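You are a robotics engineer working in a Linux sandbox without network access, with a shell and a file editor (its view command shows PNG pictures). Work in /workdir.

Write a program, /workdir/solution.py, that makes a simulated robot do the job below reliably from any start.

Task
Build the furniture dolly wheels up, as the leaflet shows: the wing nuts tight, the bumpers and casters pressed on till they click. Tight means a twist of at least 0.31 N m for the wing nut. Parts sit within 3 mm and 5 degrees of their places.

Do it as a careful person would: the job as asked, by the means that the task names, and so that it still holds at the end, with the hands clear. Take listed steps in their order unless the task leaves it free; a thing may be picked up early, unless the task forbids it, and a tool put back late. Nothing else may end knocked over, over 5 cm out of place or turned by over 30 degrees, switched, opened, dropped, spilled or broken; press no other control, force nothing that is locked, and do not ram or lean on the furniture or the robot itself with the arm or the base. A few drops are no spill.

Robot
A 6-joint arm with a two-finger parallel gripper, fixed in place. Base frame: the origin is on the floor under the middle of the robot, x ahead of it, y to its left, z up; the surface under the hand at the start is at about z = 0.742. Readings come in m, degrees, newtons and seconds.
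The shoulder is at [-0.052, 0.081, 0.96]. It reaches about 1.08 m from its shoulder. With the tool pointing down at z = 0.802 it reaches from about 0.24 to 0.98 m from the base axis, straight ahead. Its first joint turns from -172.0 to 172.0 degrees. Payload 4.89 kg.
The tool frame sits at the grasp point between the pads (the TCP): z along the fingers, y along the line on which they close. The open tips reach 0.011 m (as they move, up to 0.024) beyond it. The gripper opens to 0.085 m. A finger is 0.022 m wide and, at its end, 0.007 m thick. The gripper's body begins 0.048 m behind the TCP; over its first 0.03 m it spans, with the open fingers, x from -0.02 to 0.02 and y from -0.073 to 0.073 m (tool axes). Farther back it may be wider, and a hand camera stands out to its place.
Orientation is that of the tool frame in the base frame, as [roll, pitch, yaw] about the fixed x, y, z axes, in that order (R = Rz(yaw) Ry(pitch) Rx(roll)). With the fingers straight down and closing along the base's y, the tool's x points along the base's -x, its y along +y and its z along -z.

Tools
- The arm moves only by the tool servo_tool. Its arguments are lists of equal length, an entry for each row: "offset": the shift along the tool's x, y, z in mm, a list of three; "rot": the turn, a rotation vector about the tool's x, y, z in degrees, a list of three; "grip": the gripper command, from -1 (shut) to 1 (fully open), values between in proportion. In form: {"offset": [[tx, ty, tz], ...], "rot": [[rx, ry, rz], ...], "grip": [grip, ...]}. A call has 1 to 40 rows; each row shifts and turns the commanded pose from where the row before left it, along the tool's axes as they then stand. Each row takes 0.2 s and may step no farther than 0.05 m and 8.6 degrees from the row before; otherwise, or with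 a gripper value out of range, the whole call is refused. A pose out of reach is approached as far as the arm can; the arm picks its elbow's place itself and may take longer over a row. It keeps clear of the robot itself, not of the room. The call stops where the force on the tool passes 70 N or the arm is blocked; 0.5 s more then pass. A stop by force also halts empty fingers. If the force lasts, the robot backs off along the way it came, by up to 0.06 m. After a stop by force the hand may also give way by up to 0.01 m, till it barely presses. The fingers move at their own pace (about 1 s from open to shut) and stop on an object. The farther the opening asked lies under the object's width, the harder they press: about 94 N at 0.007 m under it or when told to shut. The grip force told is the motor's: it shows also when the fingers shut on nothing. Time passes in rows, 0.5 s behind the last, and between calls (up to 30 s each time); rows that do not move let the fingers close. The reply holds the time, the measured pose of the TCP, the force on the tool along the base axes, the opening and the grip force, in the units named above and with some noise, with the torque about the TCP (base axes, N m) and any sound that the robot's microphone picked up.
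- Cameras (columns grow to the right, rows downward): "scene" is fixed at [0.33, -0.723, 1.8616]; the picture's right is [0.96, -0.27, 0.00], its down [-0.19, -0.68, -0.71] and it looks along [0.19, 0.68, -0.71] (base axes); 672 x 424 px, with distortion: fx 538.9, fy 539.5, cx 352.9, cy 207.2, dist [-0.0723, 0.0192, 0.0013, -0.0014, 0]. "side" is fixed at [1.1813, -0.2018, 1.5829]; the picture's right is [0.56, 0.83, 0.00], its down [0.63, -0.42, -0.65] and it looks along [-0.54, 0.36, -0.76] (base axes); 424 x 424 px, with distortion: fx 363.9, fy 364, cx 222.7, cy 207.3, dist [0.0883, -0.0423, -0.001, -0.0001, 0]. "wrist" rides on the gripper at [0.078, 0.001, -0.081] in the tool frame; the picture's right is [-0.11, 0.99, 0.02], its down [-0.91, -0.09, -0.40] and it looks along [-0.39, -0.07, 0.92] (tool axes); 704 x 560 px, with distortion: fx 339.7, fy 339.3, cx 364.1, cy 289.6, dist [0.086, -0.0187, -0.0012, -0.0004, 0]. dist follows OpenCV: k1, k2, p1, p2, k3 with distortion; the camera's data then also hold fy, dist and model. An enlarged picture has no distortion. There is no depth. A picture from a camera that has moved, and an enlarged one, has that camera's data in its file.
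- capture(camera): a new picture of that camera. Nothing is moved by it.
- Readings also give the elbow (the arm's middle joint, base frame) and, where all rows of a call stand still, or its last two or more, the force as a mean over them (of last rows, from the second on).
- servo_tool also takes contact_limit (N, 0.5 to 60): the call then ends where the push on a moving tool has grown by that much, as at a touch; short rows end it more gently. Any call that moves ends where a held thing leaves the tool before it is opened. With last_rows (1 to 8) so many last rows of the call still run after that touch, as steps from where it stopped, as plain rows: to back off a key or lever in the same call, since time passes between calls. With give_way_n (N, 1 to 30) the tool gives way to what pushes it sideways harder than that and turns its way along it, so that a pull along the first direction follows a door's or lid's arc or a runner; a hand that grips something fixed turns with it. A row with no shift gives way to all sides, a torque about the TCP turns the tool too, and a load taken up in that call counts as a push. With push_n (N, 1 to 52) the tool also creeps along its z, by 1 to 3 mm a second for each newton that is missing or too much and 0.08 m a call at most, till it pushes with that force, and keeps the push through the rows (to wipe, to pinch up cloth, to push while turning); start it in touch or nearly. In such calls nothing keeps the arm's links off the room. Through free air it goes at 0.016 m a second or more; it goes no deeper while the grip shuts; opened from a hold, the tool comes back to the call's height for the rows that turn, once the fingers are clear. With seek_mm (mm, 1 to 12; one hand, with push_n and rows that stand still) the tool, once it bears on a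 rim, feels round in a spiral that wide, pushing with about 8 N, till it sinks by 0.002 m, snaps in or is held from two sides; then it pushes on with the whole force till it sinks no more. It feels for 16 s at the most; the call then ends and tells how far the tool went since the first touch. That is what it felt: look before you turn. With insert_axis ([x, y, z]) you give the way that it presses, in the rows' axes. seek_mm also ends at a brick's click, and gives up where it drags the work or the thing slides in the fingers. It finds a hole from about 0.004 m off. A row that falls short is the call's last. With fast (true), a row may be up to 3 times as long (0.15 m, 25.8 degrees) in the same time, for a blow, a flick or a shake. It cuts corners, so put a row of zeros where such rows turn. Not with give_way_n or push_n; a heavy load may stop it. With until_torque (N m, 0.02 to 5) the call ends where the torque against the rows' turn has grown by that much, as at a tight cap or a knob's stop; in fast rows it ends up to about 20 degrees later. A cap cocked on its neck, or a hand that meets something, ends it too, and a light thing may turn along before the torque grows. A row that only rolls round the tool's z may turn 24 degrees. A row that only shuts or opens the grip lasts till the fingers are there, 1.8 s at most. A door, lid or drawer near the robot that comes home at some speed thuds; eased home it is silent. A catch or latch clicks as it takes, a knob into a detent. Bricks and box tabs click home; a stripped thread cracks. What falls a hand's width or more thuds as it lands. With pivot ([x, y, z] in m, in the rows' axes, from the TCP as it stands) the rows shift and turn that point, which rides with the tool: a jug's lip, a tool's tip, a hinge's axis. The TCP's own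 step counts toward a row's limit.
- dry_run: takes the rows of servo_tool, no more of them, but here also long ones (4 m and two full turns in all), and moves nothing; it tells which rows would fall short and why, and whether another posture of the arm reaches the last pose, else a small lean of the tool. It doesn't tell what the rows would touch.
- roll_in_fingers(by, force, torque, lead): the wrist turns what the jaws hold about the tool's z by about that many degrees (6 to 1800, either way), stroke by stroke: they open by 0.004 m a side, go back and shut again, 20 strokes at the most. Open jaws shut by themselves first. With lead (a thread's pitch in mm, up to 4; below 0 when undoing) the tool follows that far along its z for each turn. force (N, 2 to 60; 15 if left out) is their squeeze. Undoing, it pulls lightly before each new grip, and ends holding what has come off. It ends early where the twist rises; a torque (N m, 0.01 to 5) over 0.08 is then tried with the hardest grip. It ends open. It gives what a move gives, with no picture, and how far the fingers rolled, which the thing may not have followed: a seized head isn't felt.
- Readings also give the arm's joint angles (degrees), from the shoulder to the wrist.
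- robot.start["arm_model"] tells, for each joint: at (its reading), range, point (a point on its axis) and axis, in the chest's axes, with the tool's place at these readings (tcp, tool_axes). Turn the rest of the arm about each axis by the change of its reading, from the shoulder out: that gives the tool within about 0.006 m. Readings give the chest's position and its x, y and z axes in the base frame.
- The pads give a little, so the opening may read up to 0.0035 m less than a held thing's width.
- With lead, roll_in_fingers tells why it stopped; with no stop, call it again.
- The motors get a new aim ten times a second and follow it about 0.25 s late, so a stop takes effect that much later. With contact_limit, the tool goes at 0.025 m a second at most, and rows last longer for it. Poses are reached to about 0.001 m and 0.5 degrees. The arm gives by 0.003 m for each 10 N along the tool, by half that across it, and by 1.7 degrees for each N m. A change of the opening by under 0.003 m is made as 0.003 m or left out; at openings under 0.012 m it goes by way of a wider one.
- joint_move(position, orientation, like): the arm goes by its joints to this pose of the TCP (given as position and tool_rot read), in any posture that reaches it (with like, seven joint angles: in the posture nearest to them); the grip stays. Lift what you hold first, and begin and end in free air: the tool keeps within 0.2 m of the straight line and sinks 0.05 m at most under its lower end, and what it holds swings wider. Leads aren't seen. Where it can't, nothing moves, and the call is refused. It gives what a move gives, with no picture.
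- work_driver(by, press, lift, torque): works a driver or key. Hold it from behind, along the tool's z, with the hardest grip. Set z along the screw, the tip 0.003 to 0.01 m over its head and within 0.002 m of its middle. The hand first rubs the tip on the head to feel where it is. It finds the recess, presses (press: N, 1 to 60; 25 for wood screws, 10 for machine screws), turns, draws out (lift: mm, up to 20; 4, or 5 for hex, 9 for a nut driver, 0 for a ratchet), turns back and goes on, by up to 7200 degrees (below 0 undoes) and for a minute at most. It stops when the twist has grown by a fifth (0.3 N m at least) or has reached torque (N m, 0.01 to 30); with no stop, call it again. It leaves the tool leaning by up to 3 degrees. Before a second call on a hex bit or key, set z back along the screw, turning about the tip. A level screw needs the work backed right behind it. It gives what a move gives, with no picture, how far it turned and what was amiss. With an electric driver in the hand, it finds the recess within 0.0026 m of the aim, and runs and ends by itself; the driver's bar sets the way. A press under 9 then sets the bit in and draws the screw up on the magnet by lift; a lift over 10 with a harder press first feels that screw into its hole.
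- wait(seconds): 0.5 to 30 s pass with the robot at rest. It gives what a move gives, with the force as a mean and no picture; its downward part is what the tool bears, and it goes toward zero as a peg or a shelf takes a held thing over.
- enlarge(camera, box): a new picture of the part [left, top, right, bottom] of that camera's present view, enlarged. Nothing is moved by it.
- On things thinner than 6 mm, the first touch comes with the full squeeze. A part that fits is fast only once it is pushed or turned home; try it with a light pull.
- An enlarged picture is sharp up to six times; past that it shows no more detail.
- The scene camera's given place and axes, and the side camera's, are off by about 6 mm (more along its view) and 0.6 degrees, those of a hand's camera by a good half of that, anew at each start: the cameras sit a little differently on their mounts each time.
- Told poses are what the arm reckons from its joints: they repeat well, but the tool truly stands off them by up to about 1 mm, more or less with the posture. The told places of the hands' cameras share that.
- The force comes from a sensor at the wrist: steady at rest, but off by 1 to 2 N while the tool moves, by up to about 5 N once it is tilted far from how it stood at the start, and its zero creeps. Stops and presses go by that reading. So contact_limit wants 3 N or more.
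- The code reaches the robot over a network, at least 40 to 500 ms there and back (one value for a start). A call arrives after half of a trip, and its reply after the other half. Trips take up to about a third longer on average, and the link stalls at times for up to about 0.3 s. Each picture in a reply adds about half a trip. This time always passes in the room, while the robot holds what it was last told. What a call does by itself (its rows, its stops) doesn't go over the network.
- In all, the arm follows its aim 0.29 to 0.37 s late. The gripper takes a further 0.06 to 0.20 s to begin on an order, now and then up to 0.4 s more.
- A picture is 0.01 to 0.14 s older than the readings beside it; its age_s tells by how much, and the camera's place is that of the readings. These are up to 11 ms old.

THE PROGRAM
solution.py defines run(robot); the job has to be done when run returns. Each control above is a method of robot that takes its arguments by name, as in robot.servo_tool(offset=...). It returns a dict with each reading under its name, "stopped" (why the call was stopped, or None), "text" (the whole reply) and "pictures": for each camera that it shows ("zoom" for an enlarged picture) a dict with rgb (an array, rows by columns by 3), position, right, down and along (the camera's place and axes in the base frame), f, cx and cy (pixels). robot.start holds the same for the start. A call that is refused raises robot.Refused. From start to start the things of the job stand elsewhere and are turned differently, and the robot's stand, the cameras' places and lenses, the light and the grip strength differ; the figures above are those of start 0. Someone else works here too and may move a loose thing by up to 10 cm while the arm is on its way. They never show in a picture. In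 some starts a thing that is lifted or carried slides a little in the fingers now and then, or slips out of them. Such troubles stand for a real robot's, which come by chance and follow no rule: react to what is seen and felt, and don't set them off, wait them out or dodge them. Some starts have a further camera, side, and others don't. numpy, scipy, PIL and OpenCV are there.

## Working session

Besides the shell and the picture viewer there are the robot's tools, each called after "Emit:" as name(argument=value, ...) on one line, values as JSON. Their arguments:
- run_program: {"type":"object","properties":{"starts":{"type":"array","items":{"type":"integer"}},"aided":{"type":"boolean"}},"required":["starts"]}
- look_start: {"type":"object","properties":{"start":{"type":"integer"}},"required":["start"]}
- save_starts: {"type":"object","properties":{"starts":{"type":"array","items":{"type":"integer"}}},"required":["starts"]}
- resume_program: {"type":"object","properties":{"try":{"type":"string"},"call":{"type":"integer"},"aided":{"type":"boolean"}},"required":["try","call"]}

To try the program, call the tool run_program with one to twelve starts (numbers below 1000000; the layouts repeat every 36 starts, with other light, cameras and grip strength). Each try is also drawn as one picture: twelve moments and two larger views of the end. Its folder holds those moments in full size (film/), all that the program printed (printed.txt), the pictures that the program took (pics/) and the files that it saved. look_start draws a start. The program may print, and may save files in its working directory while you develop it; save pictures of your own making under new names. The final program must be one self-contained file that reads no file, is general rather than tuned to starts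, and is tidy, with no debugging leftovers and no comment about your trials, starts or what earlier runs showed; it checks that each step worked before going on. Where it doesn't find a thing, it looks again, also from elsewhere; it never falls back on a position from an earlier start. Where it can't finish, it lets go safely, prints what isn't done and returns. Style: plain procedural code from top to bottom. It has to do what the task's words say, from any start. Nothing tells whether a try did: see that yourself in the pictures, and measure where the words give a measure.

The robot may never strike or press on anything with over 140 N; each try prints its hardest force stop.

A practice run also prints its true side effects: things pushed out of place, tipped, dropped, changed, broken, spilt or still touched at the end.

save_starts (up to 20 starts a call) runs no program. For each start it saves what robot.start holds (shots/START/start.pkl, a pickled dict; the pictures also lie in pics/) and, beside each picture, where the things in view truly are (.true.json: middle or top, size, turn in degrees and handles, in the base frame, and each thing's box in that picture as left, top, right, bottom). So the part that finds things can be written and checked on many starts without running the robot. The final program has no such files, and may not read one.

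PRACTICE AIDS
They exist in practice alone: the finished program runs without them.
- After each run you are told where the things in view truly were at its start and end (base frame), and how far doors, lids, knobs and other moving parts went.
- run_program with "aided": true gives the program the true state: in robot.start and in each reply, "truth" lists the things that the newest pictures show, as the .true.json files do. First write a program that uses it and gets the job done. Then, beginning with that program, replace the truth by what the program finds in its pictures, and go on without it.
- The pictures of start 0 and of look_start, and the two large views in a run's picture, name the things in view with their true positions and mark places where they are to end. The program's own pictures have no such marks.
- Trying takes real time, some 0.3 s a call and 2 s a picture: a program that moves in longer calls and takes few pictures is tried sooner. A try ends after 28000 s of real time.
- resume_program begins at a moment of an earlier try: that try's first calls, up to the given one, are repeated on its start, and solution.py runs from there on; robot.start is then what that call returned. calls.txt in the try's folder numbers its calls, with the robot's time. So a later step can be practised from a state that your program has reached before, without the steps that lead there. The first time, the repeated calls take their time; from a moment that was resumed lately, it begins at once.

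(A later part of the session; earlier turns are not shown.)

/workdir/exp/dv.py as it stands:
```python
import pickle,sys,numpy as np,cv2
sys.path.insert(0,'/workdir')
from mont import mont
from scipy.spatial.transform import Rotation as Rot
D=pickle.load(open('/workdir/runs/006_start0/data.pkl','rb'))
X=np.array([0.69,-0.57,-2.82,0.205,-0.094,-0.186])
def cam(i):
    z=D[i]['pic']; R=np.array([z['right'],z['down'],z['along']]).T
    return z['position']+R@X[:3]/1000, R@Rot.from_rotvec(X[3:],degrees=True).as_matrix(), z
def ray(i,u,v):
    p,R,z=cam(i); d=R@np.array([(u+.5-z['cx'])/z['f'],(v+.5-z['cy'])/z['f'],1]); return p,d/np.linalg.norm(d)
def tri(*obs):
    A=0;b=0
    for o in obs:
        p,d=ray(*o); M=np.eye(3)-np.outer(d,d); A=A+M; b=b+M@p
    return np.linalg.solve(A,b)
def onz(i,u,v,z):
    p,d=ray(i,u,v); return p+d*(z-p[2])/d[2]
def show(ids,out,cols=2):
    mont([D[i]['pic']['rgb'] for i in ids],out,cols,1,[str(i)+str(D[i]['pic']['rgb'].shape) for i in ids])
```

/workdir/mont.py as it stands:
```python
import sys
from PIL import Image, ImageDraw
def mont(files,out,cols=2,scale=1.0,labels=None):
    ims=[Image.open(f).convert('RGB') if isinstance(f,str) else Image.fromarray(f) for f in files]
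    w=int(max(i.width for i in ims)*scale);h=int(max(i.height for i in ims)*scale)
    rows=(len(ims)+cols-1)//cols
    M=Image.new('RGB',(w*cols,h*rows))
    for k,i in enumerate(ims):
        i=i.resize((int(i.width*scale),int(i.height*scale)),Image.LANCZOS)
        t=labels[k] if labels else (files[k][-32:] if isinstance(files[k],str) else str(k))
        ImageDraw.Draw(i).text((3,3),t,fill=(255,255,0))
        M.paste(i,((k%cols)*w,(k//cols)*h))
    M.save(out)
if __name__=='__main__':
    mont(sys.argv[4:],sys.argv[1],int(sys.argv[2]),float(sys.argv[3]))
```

View /workdir/v/a.png

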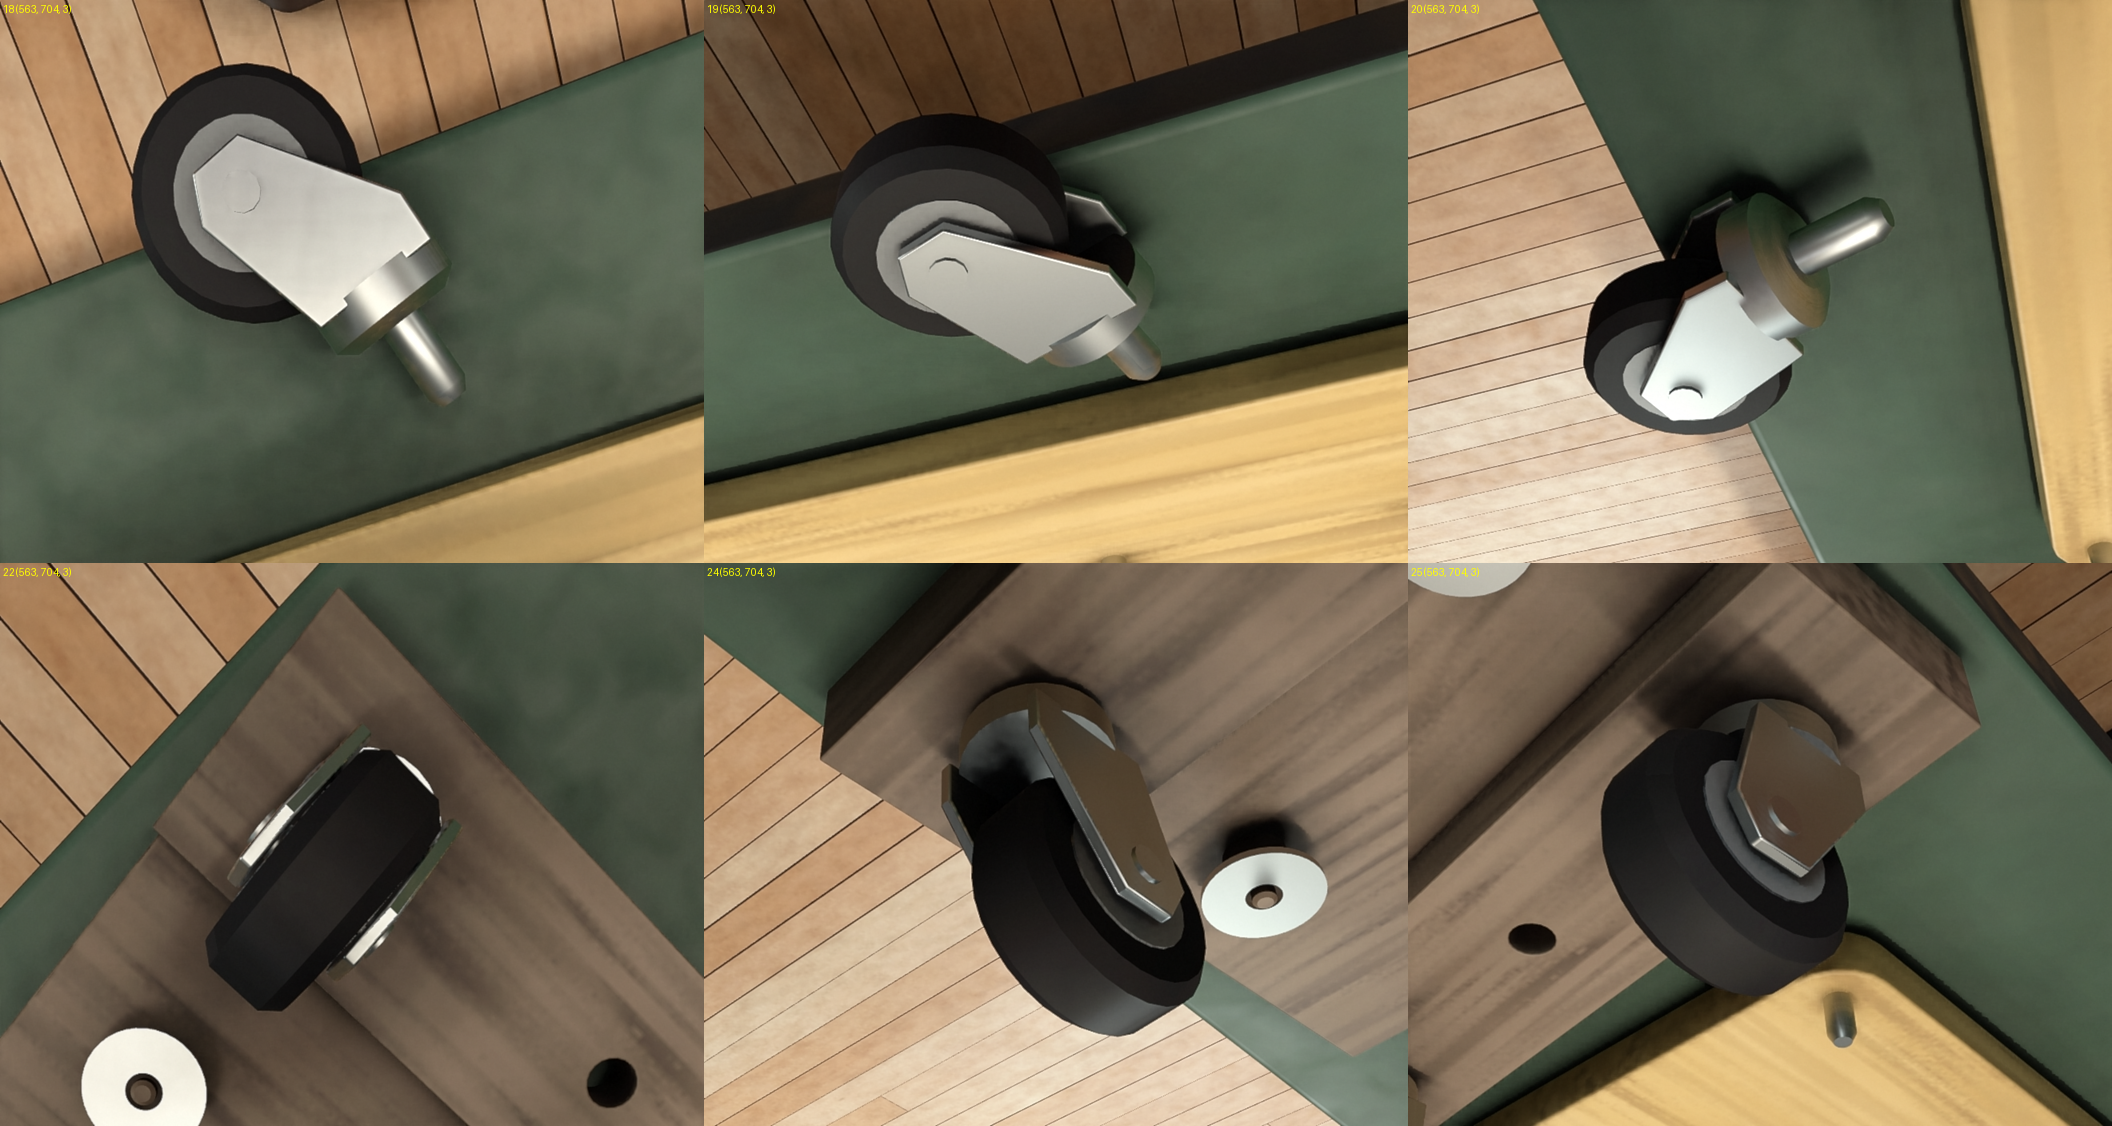

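View /workdir/v/b.png

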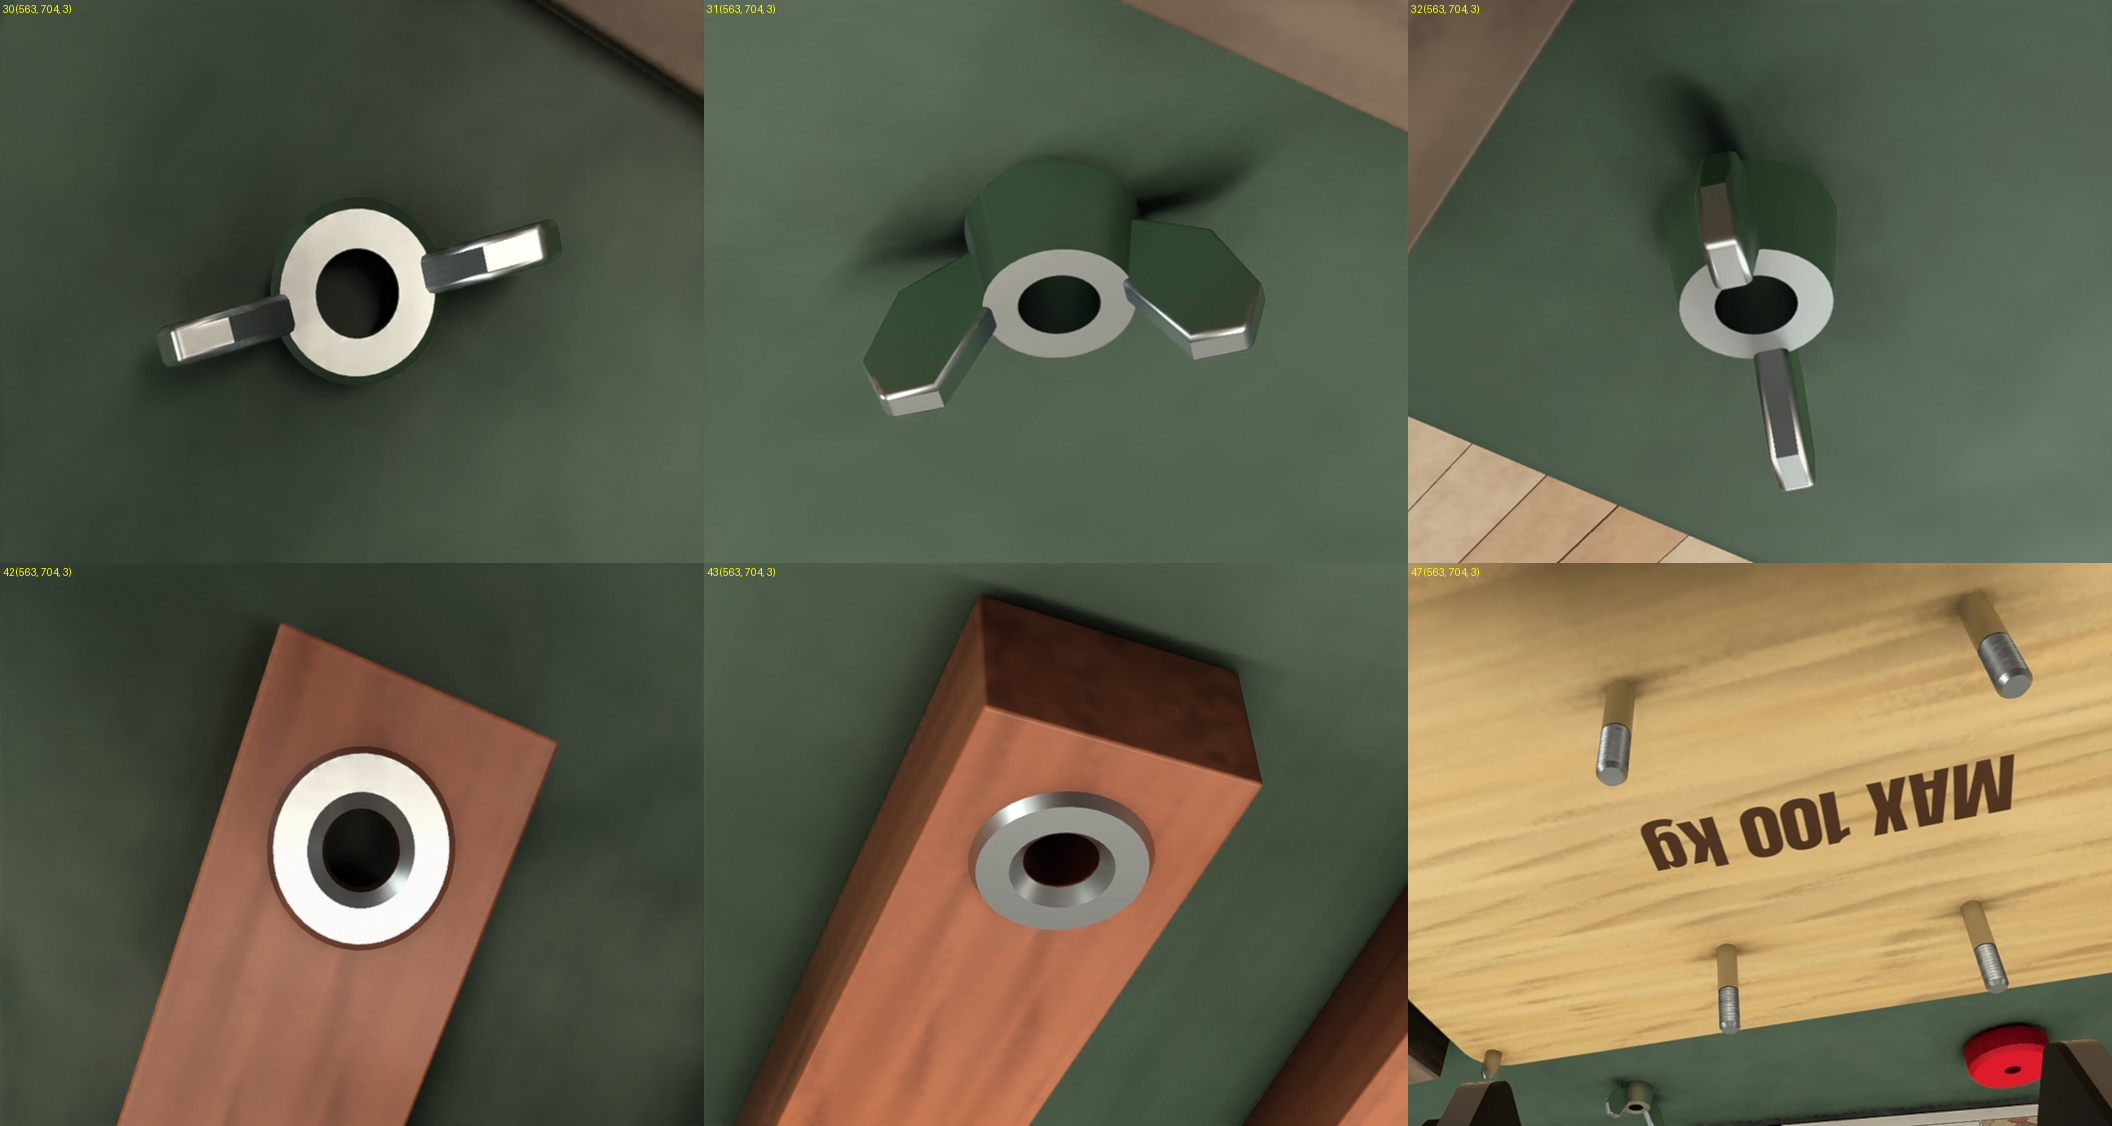

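```bash
cd /workdir/exp && python3 - <<'E'
from dv import *
np.set_printoptions(precision=2,suppress=True)
s=1.0367
A=[(238,135),(401,193),(430,239),(322,326),(203,227),(193,176),(242,190)]
B=[(944-704,232),(1108-704,273),(1136-704,305),(1028-704,363),(908-704,296),(899-704,259),(948-704,273)]
P=np.array([tri((18,*a),(19,*b)) for a,b in zip(A,B)]); print(P*1000)
ex=P[3]-P[2]; ex/=np.linalg.norm(ex); ez=P[1]-P[2]; ez-=ex*(ex@ez); ez/=np.linalg.norm(ez)
n=np.linalg.svd(P[:6]-P[:6].mean(0))[2][2]; n*=np.sign(n[2]); ez2=np.cross(ex,n); ez=ez2*np.sign(ez2@ez); print(n,ex,ez)
tip=tri((18,455,397),(20,1891-1408,210))
Rm=np.array([ex,n,ez]); print((P-tip)@Rm.T*1000/s, tip)
for uv in [(450,264),(357,353),(338,354),(447,245),(418,309),(389,333),(465,378),(428,402),(132,195),(245,63),(255,323),(360,165)]:
    p,d=ray(18,*uv); q=p+d*((tip-p)@n)/(d@n); print(uv,(q-tip)@Rm.T*1000/s)
print('nut')
c=tri((30,357,293),(31,1059-704,304),(32,1756-1408,304)); print(c)
for uv in [(357,208),(357,248),(280,293),(316,293)]: print(np.linalg.norm(onz(30,*uv,c[2])-c)*1000/s)
print(np.linalg.norm((onz(30,357,196,0.742)-c)[:2])*1000/s)
a=onz(30,513,250,0.765);b=onz(30,203,338,0.765); w=(a-b)/np.linalg.norm(a-b); n=np.array([w[1],-w[0],0]); print(w)
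for uv in [(1132,219),(1212,230),(1261,284),(1246,328),(1190,335),(1128,280)]:
    p,d=ray(31,uv[0]-704,uv[1]); nn=n*np.sign(-d@n); q=p+d*((c+0.0018*nn-p)@n)/(d@n); print(uv,(q-c)@w*1000/s,(q[2]-0.742)*1000/s)
print('socket')
c=tri((42,361,850-563),(43,1062-704,868-563)); print(c)
for uv in [(361,753),(361,792),(361,808),(361,746)]: print(np.linalg.norm(onz(42,uv[0],uv[1]-563,c[2])-c)*1000/s)
a=tri((42,281,624-563),(43,987-704,706-563)); b=tri((42,558,743-563),(43,1262-704,783-563)); print(a,b,np.linalg.norm(a-b)/s,np.linalg.norm((a+b)/2-c)/s)
show([0,6,12,60,61,62],'../v/a.png',3); show([34,35,46,63,65,68],'../v/b.png',3)
E
```

```text
[[404.82 135.31 769.66]
 [406.55 171.19 770.79]
 [413.39 179.85 771.61]
 [436.33 162.09 772.36]
 [423.81 131.81 770.23]
 [414.67 127.79 769.3 ]
 [414.68 138.5  770.76]]
[-0.06 -0.04  1.  ] [ 0.79 -0.61  0.03] [-0.61 -0.79 -0.07]
[[  6.38  13.12  69.71]
 [-13.46  12.69  41.27]
 [-13.32  12.75  30.6 ]
 [ 14.67  12.91  30.6 ]
 [ 22.94  12.76  61.17]
 [ 18.32  12.52  69.67]
 [ 12.05  13.5   61.41]] [0.44 0.2  0.76]
(450, 264) [-15.32   0.    24.37]
(357, 353) [12.13  0.   21.75]
(338, 354) [15.73 -0.   24.19]
(447, 245) [-16.97   0.    27.93]
(418, 309) [-4.36 -0.   21.04]
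(389, 333) [ 3.79 -0.   20.84]
(465, 378) [-4.4  -0.    2.48]
(428, 402) [5.39 0.   3.2 ]
(132, 195) [32.06 -0.   77.99]
(245, 63) [-3.32 -0.   82.22]
(255, 323) [26.82 -0.   40.93]
(360, 165) [-11.12   0.    52.18]
nut
[ 0.7  -0.19  0.75]
7.96005052163831
4.226716809641224
7.998177271606475
4.2716775682087285
9.454147062225593
[0.11 0.99 0.  ]
(1132, 219) 8.956613931917333 2.859969261138884
(1212, 230) 17.037341457089788 6.911043380509821
(1261, 284) 21.018434511594 15.963284777601931
(1246, 328) 18.83752374590526 21.530519112251614
(1190, 335) 13.291481802004194 21.01074269618936
(1128, 280) 7.794523767643137 11.689689387482765
socket
[0.29 0.44 0.77]
11.942279672126167
7.2137146517550015
5.248441702824876
12.781791426634356
[0.28 0.41 0.77] [0.26 0.44 0.77] 0.039386382920355595 0.02172899886607307
```

View /workdir/v/a.png

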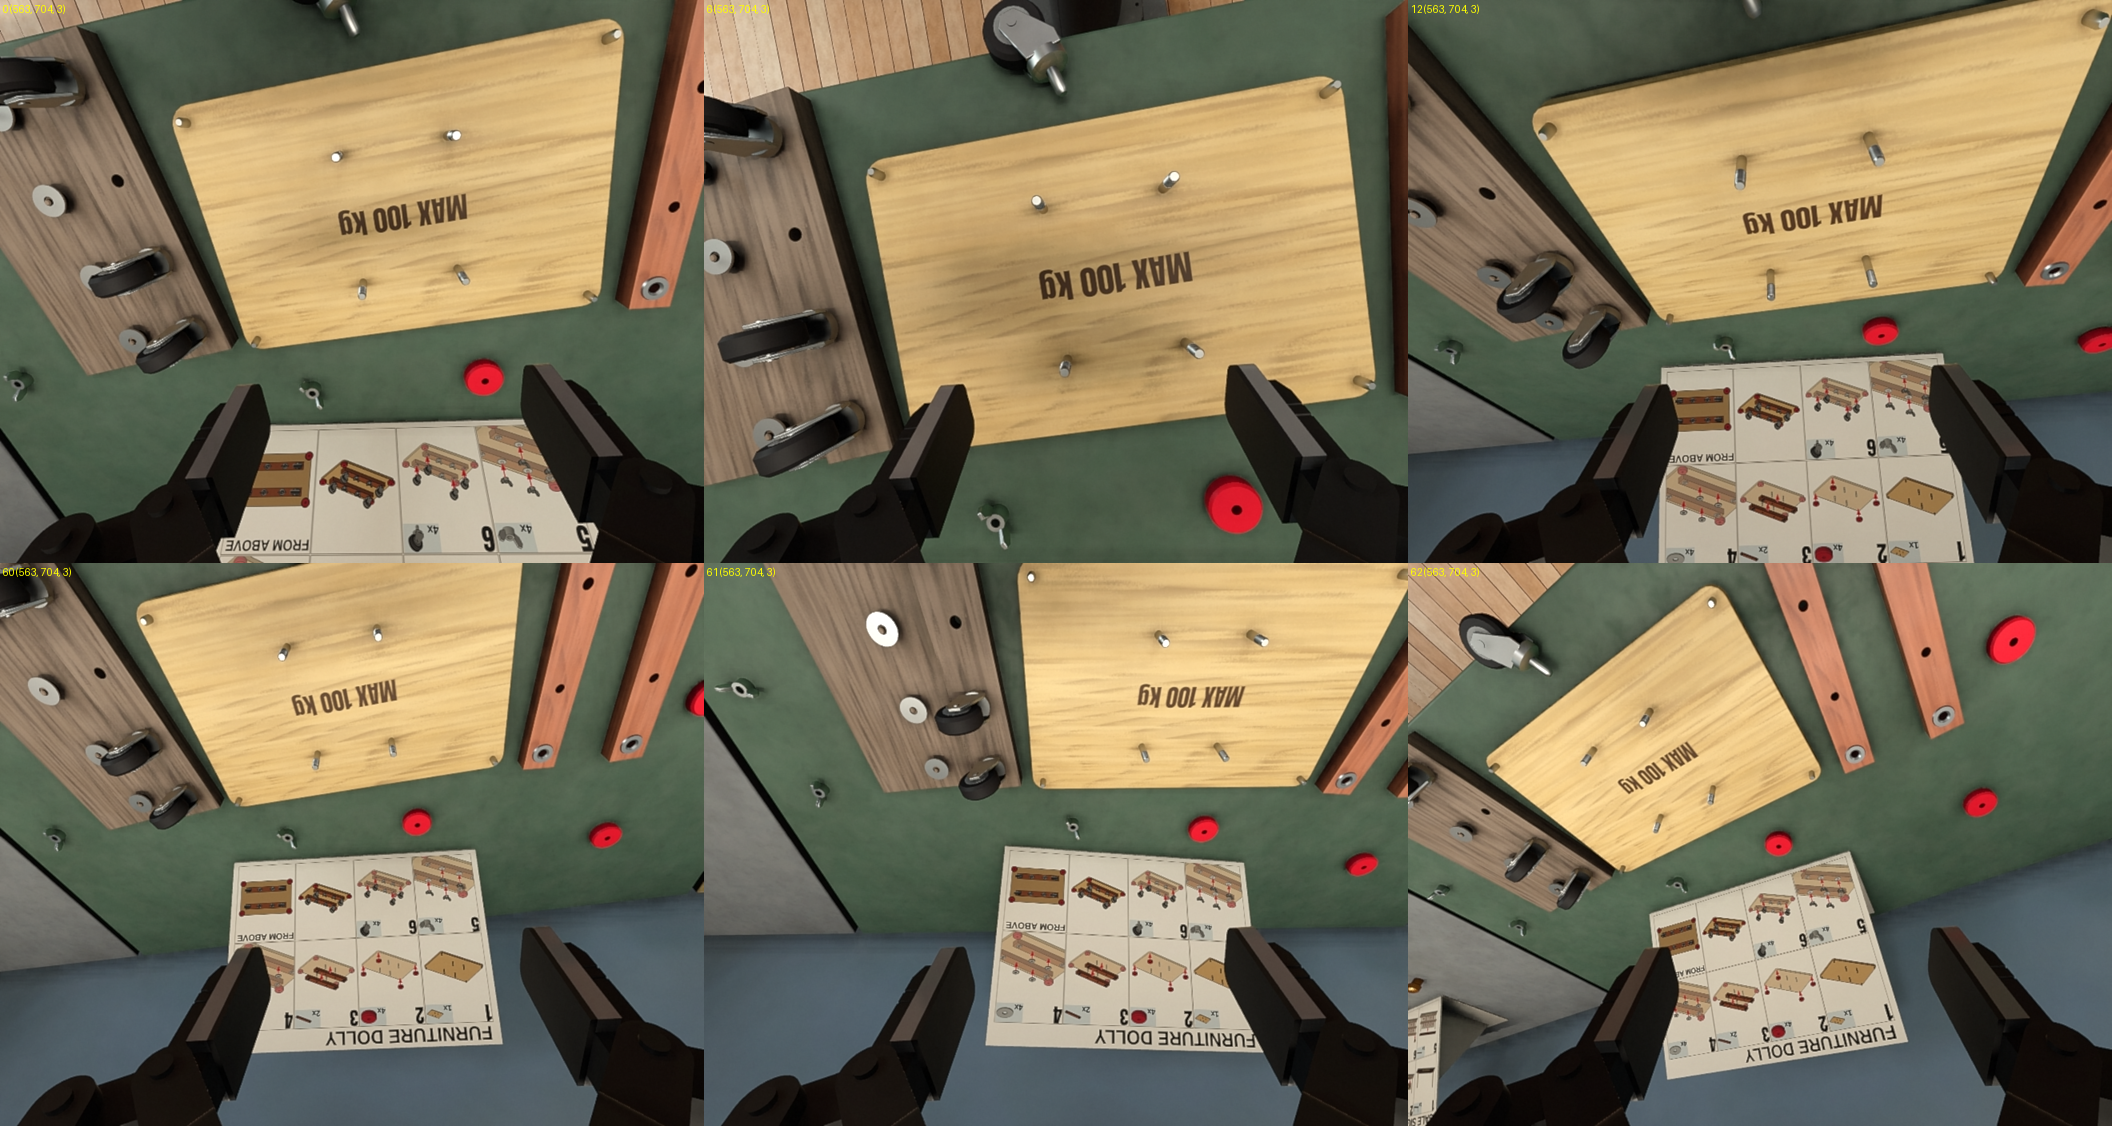

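View /workdir/v/b.png

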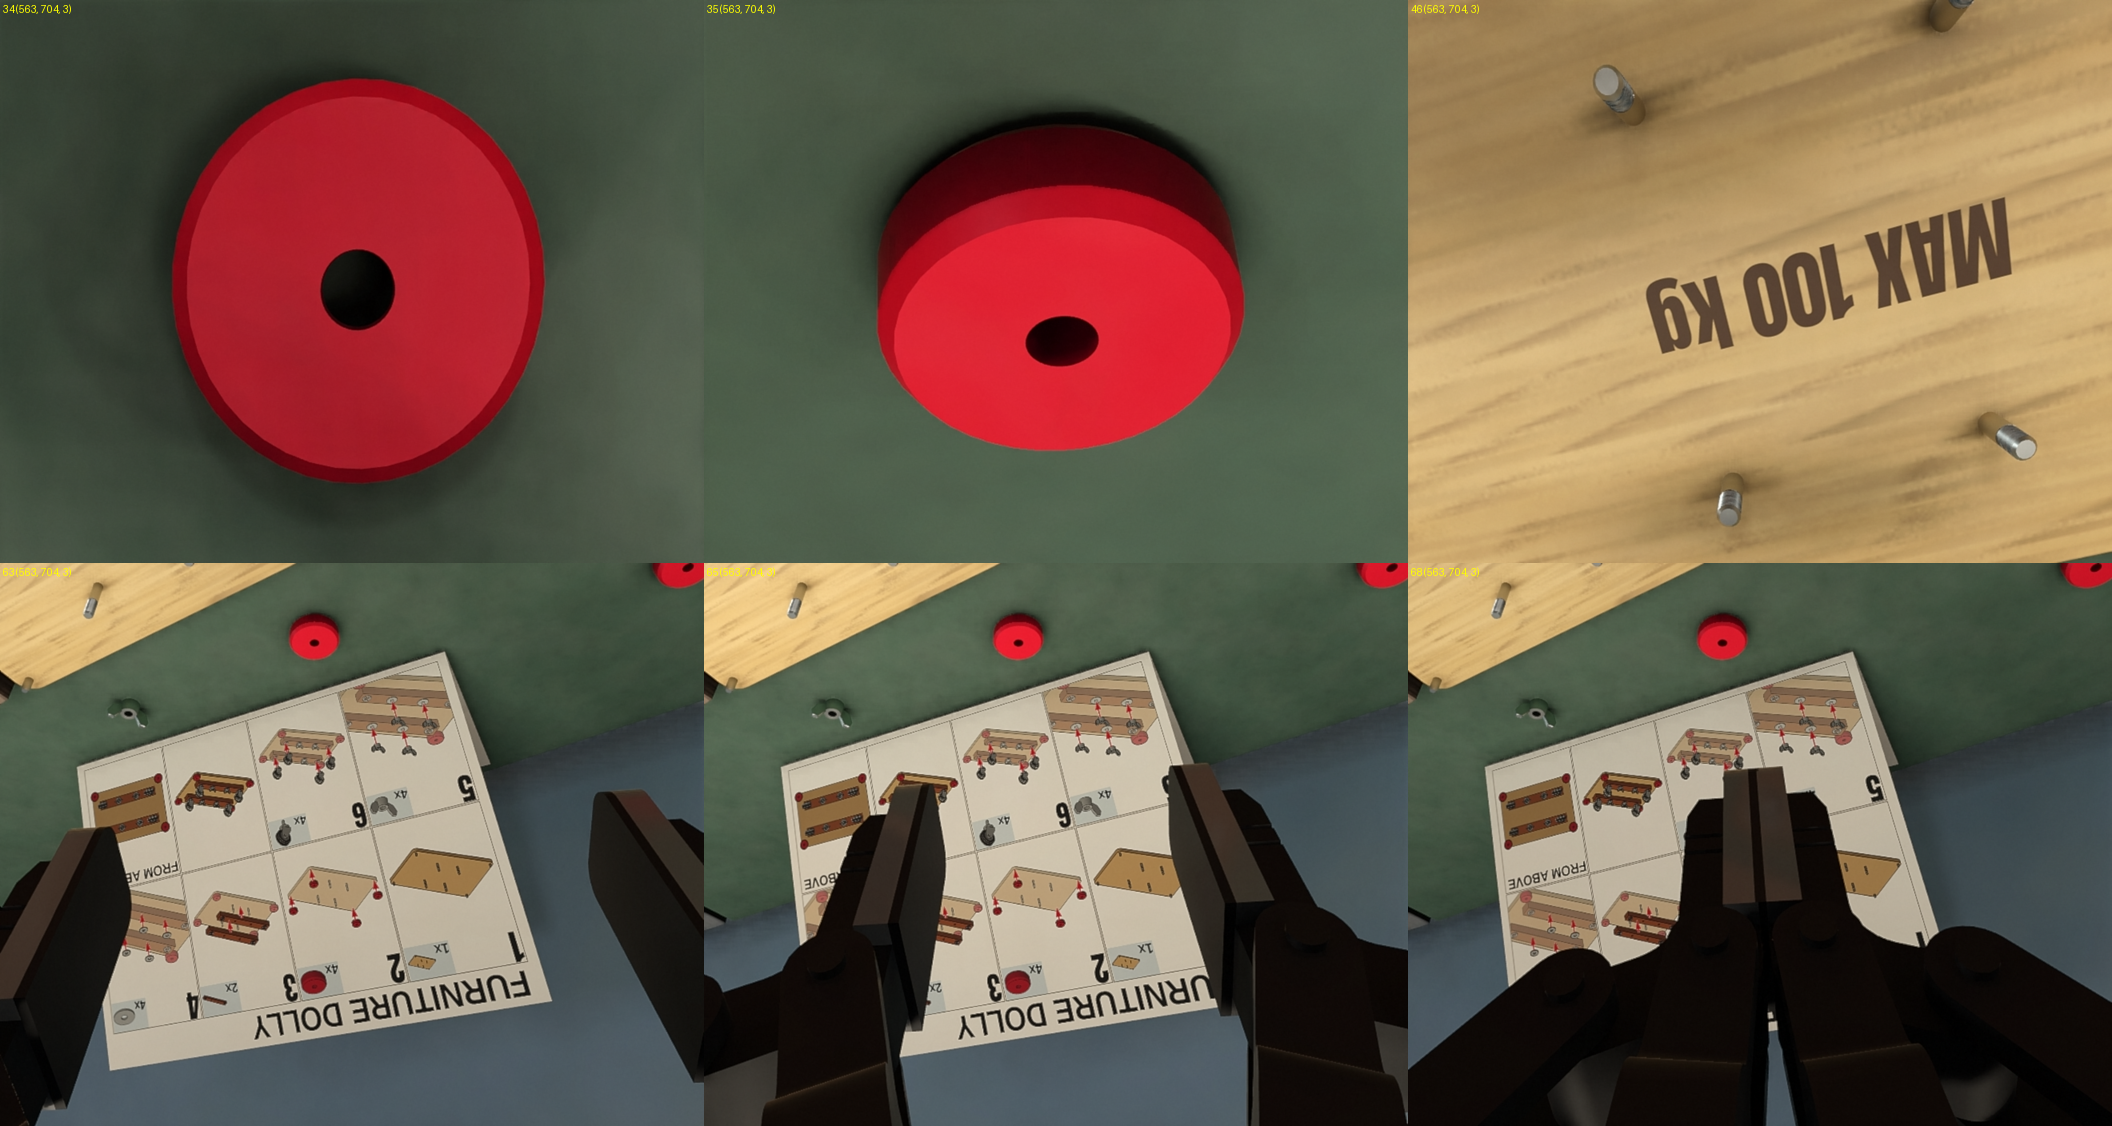

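```bash
cd /workdir/exp && python3 - <<'E'
from dv import *
np.set_printoptions(precision=1,suppress=True)
s=1.0367
B=np.array([tri((0,336,157),(6,1036-704,201),(12,1740-1408,184)),tri((0,456,135),(6,1174-704,177),(12,1879-1408,161)),tri((0,465,280),(6,1198-704,352),(12,1873-1408,284)),tri((0,362,295),(6,1064-704,371),(12,1771-1408,296))])
print(B*1000); c=B.mean(0); ex=B[0]-B[1]+B[3]-B[2]; ex[2]=0; ex/=np.linalg.norm(ex); R=np.array([ex,[-ex[1],ex[0],0],[0,0,1]]); c[2]=0.742
print(c*1000,np.degrees(np.arctan2(ex[1],ex[0])))
L=lambda p:(R@(p-c))*1000/s
print(L(B[0]),L(B[2]))
print('pin',L(tri((0,179,122),(6,872-704,172),(12,1543-1408,136))),L(tri((0,617,34),(6,1337-704,85),(12,2103-1408,20))))
for uv in [(400,60),(211,235),(420,327),(610,170)]: print(L(onz(0,*uv,0.742+0.015*s)))
print('leaf')
a=tri((60,235,863-563),(61,1005-704,846-563),(62,1650-1408,913-563)); b=tri((60,476,850-563),(61,1244-704,863-563),(62,1851-1408,852-563))
t1=tri((60,503,1044-563),(62,1907-1408,1042-563)); t2=tri((61,986-704,1046-563),(62,1668-1408,1079-563))
print(a*1000,b*1000,t1*1000,t2*1000,np.linalg.norm(a-b),np.linalg.norm(t1-b),np.linalg.norm((t1-b)[:2]))
print('rack')
W=np.array([[0.632,-0.079,0.742],[0.822,0.08,0.742]]); c=W.mean(0); ey=(W[1]-W[0])/np.linalg.norm(W[1]-W[0]); R=np.array([[ey[1],-ey[0],0],ey,[0,0,1]])
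k=tri((22,339,590-563),(24,821-704,759-563),(25,1980-1408,724-563)); print(L(k))
print(L(onz(22,153,830-563,k[2])),L(onz(22,611,1083-563,k[2])),L(onz(22,587,1083-563,k[2])),L(onz(61,885-704,793-563,0.7503)))
print('bumper')
c=tri((34,357,290),(35,1062-704,341)); print(c*1000)
for uv in [(187,283),(320,290),(529,283)]: print(np.linalg.norm(onz(34,*uv,c[2])-c)*1000/s)
print(np.linalg.norm((onz(34,172,283,c[2]-.003)-c)[:2])*1000/s)
print('fingers')
for i,g,pts in [(63,.0848,[(110,827),(130,872),(130,912),(67,1104),(27,997)]),(65,.0448,[(935-704,784),(945-704,860),(922-704,1028),(894-704,922)]),(68,0,[(1753-1408,768),(1762-1408,901)])]:
    for u,v in pts:
        p,d=ray(i,u,v-563); p=D[i]['R'].T@(p-D[i]['p']); d=D[i]['R'].T@d
        print(i,'on x=11',(p+d*(0.011-p[0])/d[0])*1000,'on y',(p+d*(-g/2-p[1])/d[1])*1000)
E
```

```text
[[535.4 220.5 796.6]
 [479.8 302.9 797.5]
 [585.2 373.5 798. ]
 [641.5 292.2 795.2]]
[560.5 297.3 742. ] -55.64293429466875
[ 47.5 -61.8  52.6] [-47.2  61.1  54. ]
pin [ 175.  -111.3   30.5] [-177.5 -109.7   28.8]
[ -15.8 -124.7   15. ]
[189. -11.  15.]
[ -3.7 125.2  15. ]
[-189.    -7.2   15. ]
leaf
[912.6 228.3 743.8] [714.  607.  745.1] [ 842.8  671.6 1011.3] [1045.8  299.9 1009.5] 0.4276730144501082 0.3026989190892598 0.14412037749823742
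rack
[-106.6 -153.9   23.2]
[ -47.1 -153.6   23.2] [-76.4 -39.7  23.2] [-72.6 -43.8  23.2] [ 92.1 154.2   8. ]
bumper
[242.3 635.1 757.6]
19.802965776926953
4.263101120304339
20.007764989160762
21.849141240205782
fingers
63 on x=11 [ 11.  -40.8   8.7] on y [  8.4 -42.4  12.3]
63 on x=11 [ 11.  -34.   -3.1] on y [ -4.9 -42.4  15.6]
63 on x=11 [ 11.  -31.7 -11.5] on y [-10.6 -42.4  11.2]
63 on x=11 [ 11.  -31.2 -38.6] on y [-11.9 -42.4 -23.6]
63 on x=11 [ 11.  -41.4 -25. ] on y [  9.4 -42.4 -23.6]
65 on x=11 [ 11.  -20.8  19.4] on y [  6.2 -22.4  26.5]
65 on x=11 [ 11.  -16.6  -1.8] on y [-10.4 -22.4  23.6]
65 on x=11 [ 11.  -16.1 -30.5] on y [-12.6 -22.4 -12.3]
65 on x=11 [ 11.  -22.5 -14. ] on y [ 11.2 -22.4 -14.2]
68 on x=11 [11.   0.6 21.8] on y [-16.1   0.   63.4]
68 on x=11 [ 11.    0.6 -12. ] on y [-17.3   0.   17.5]
```

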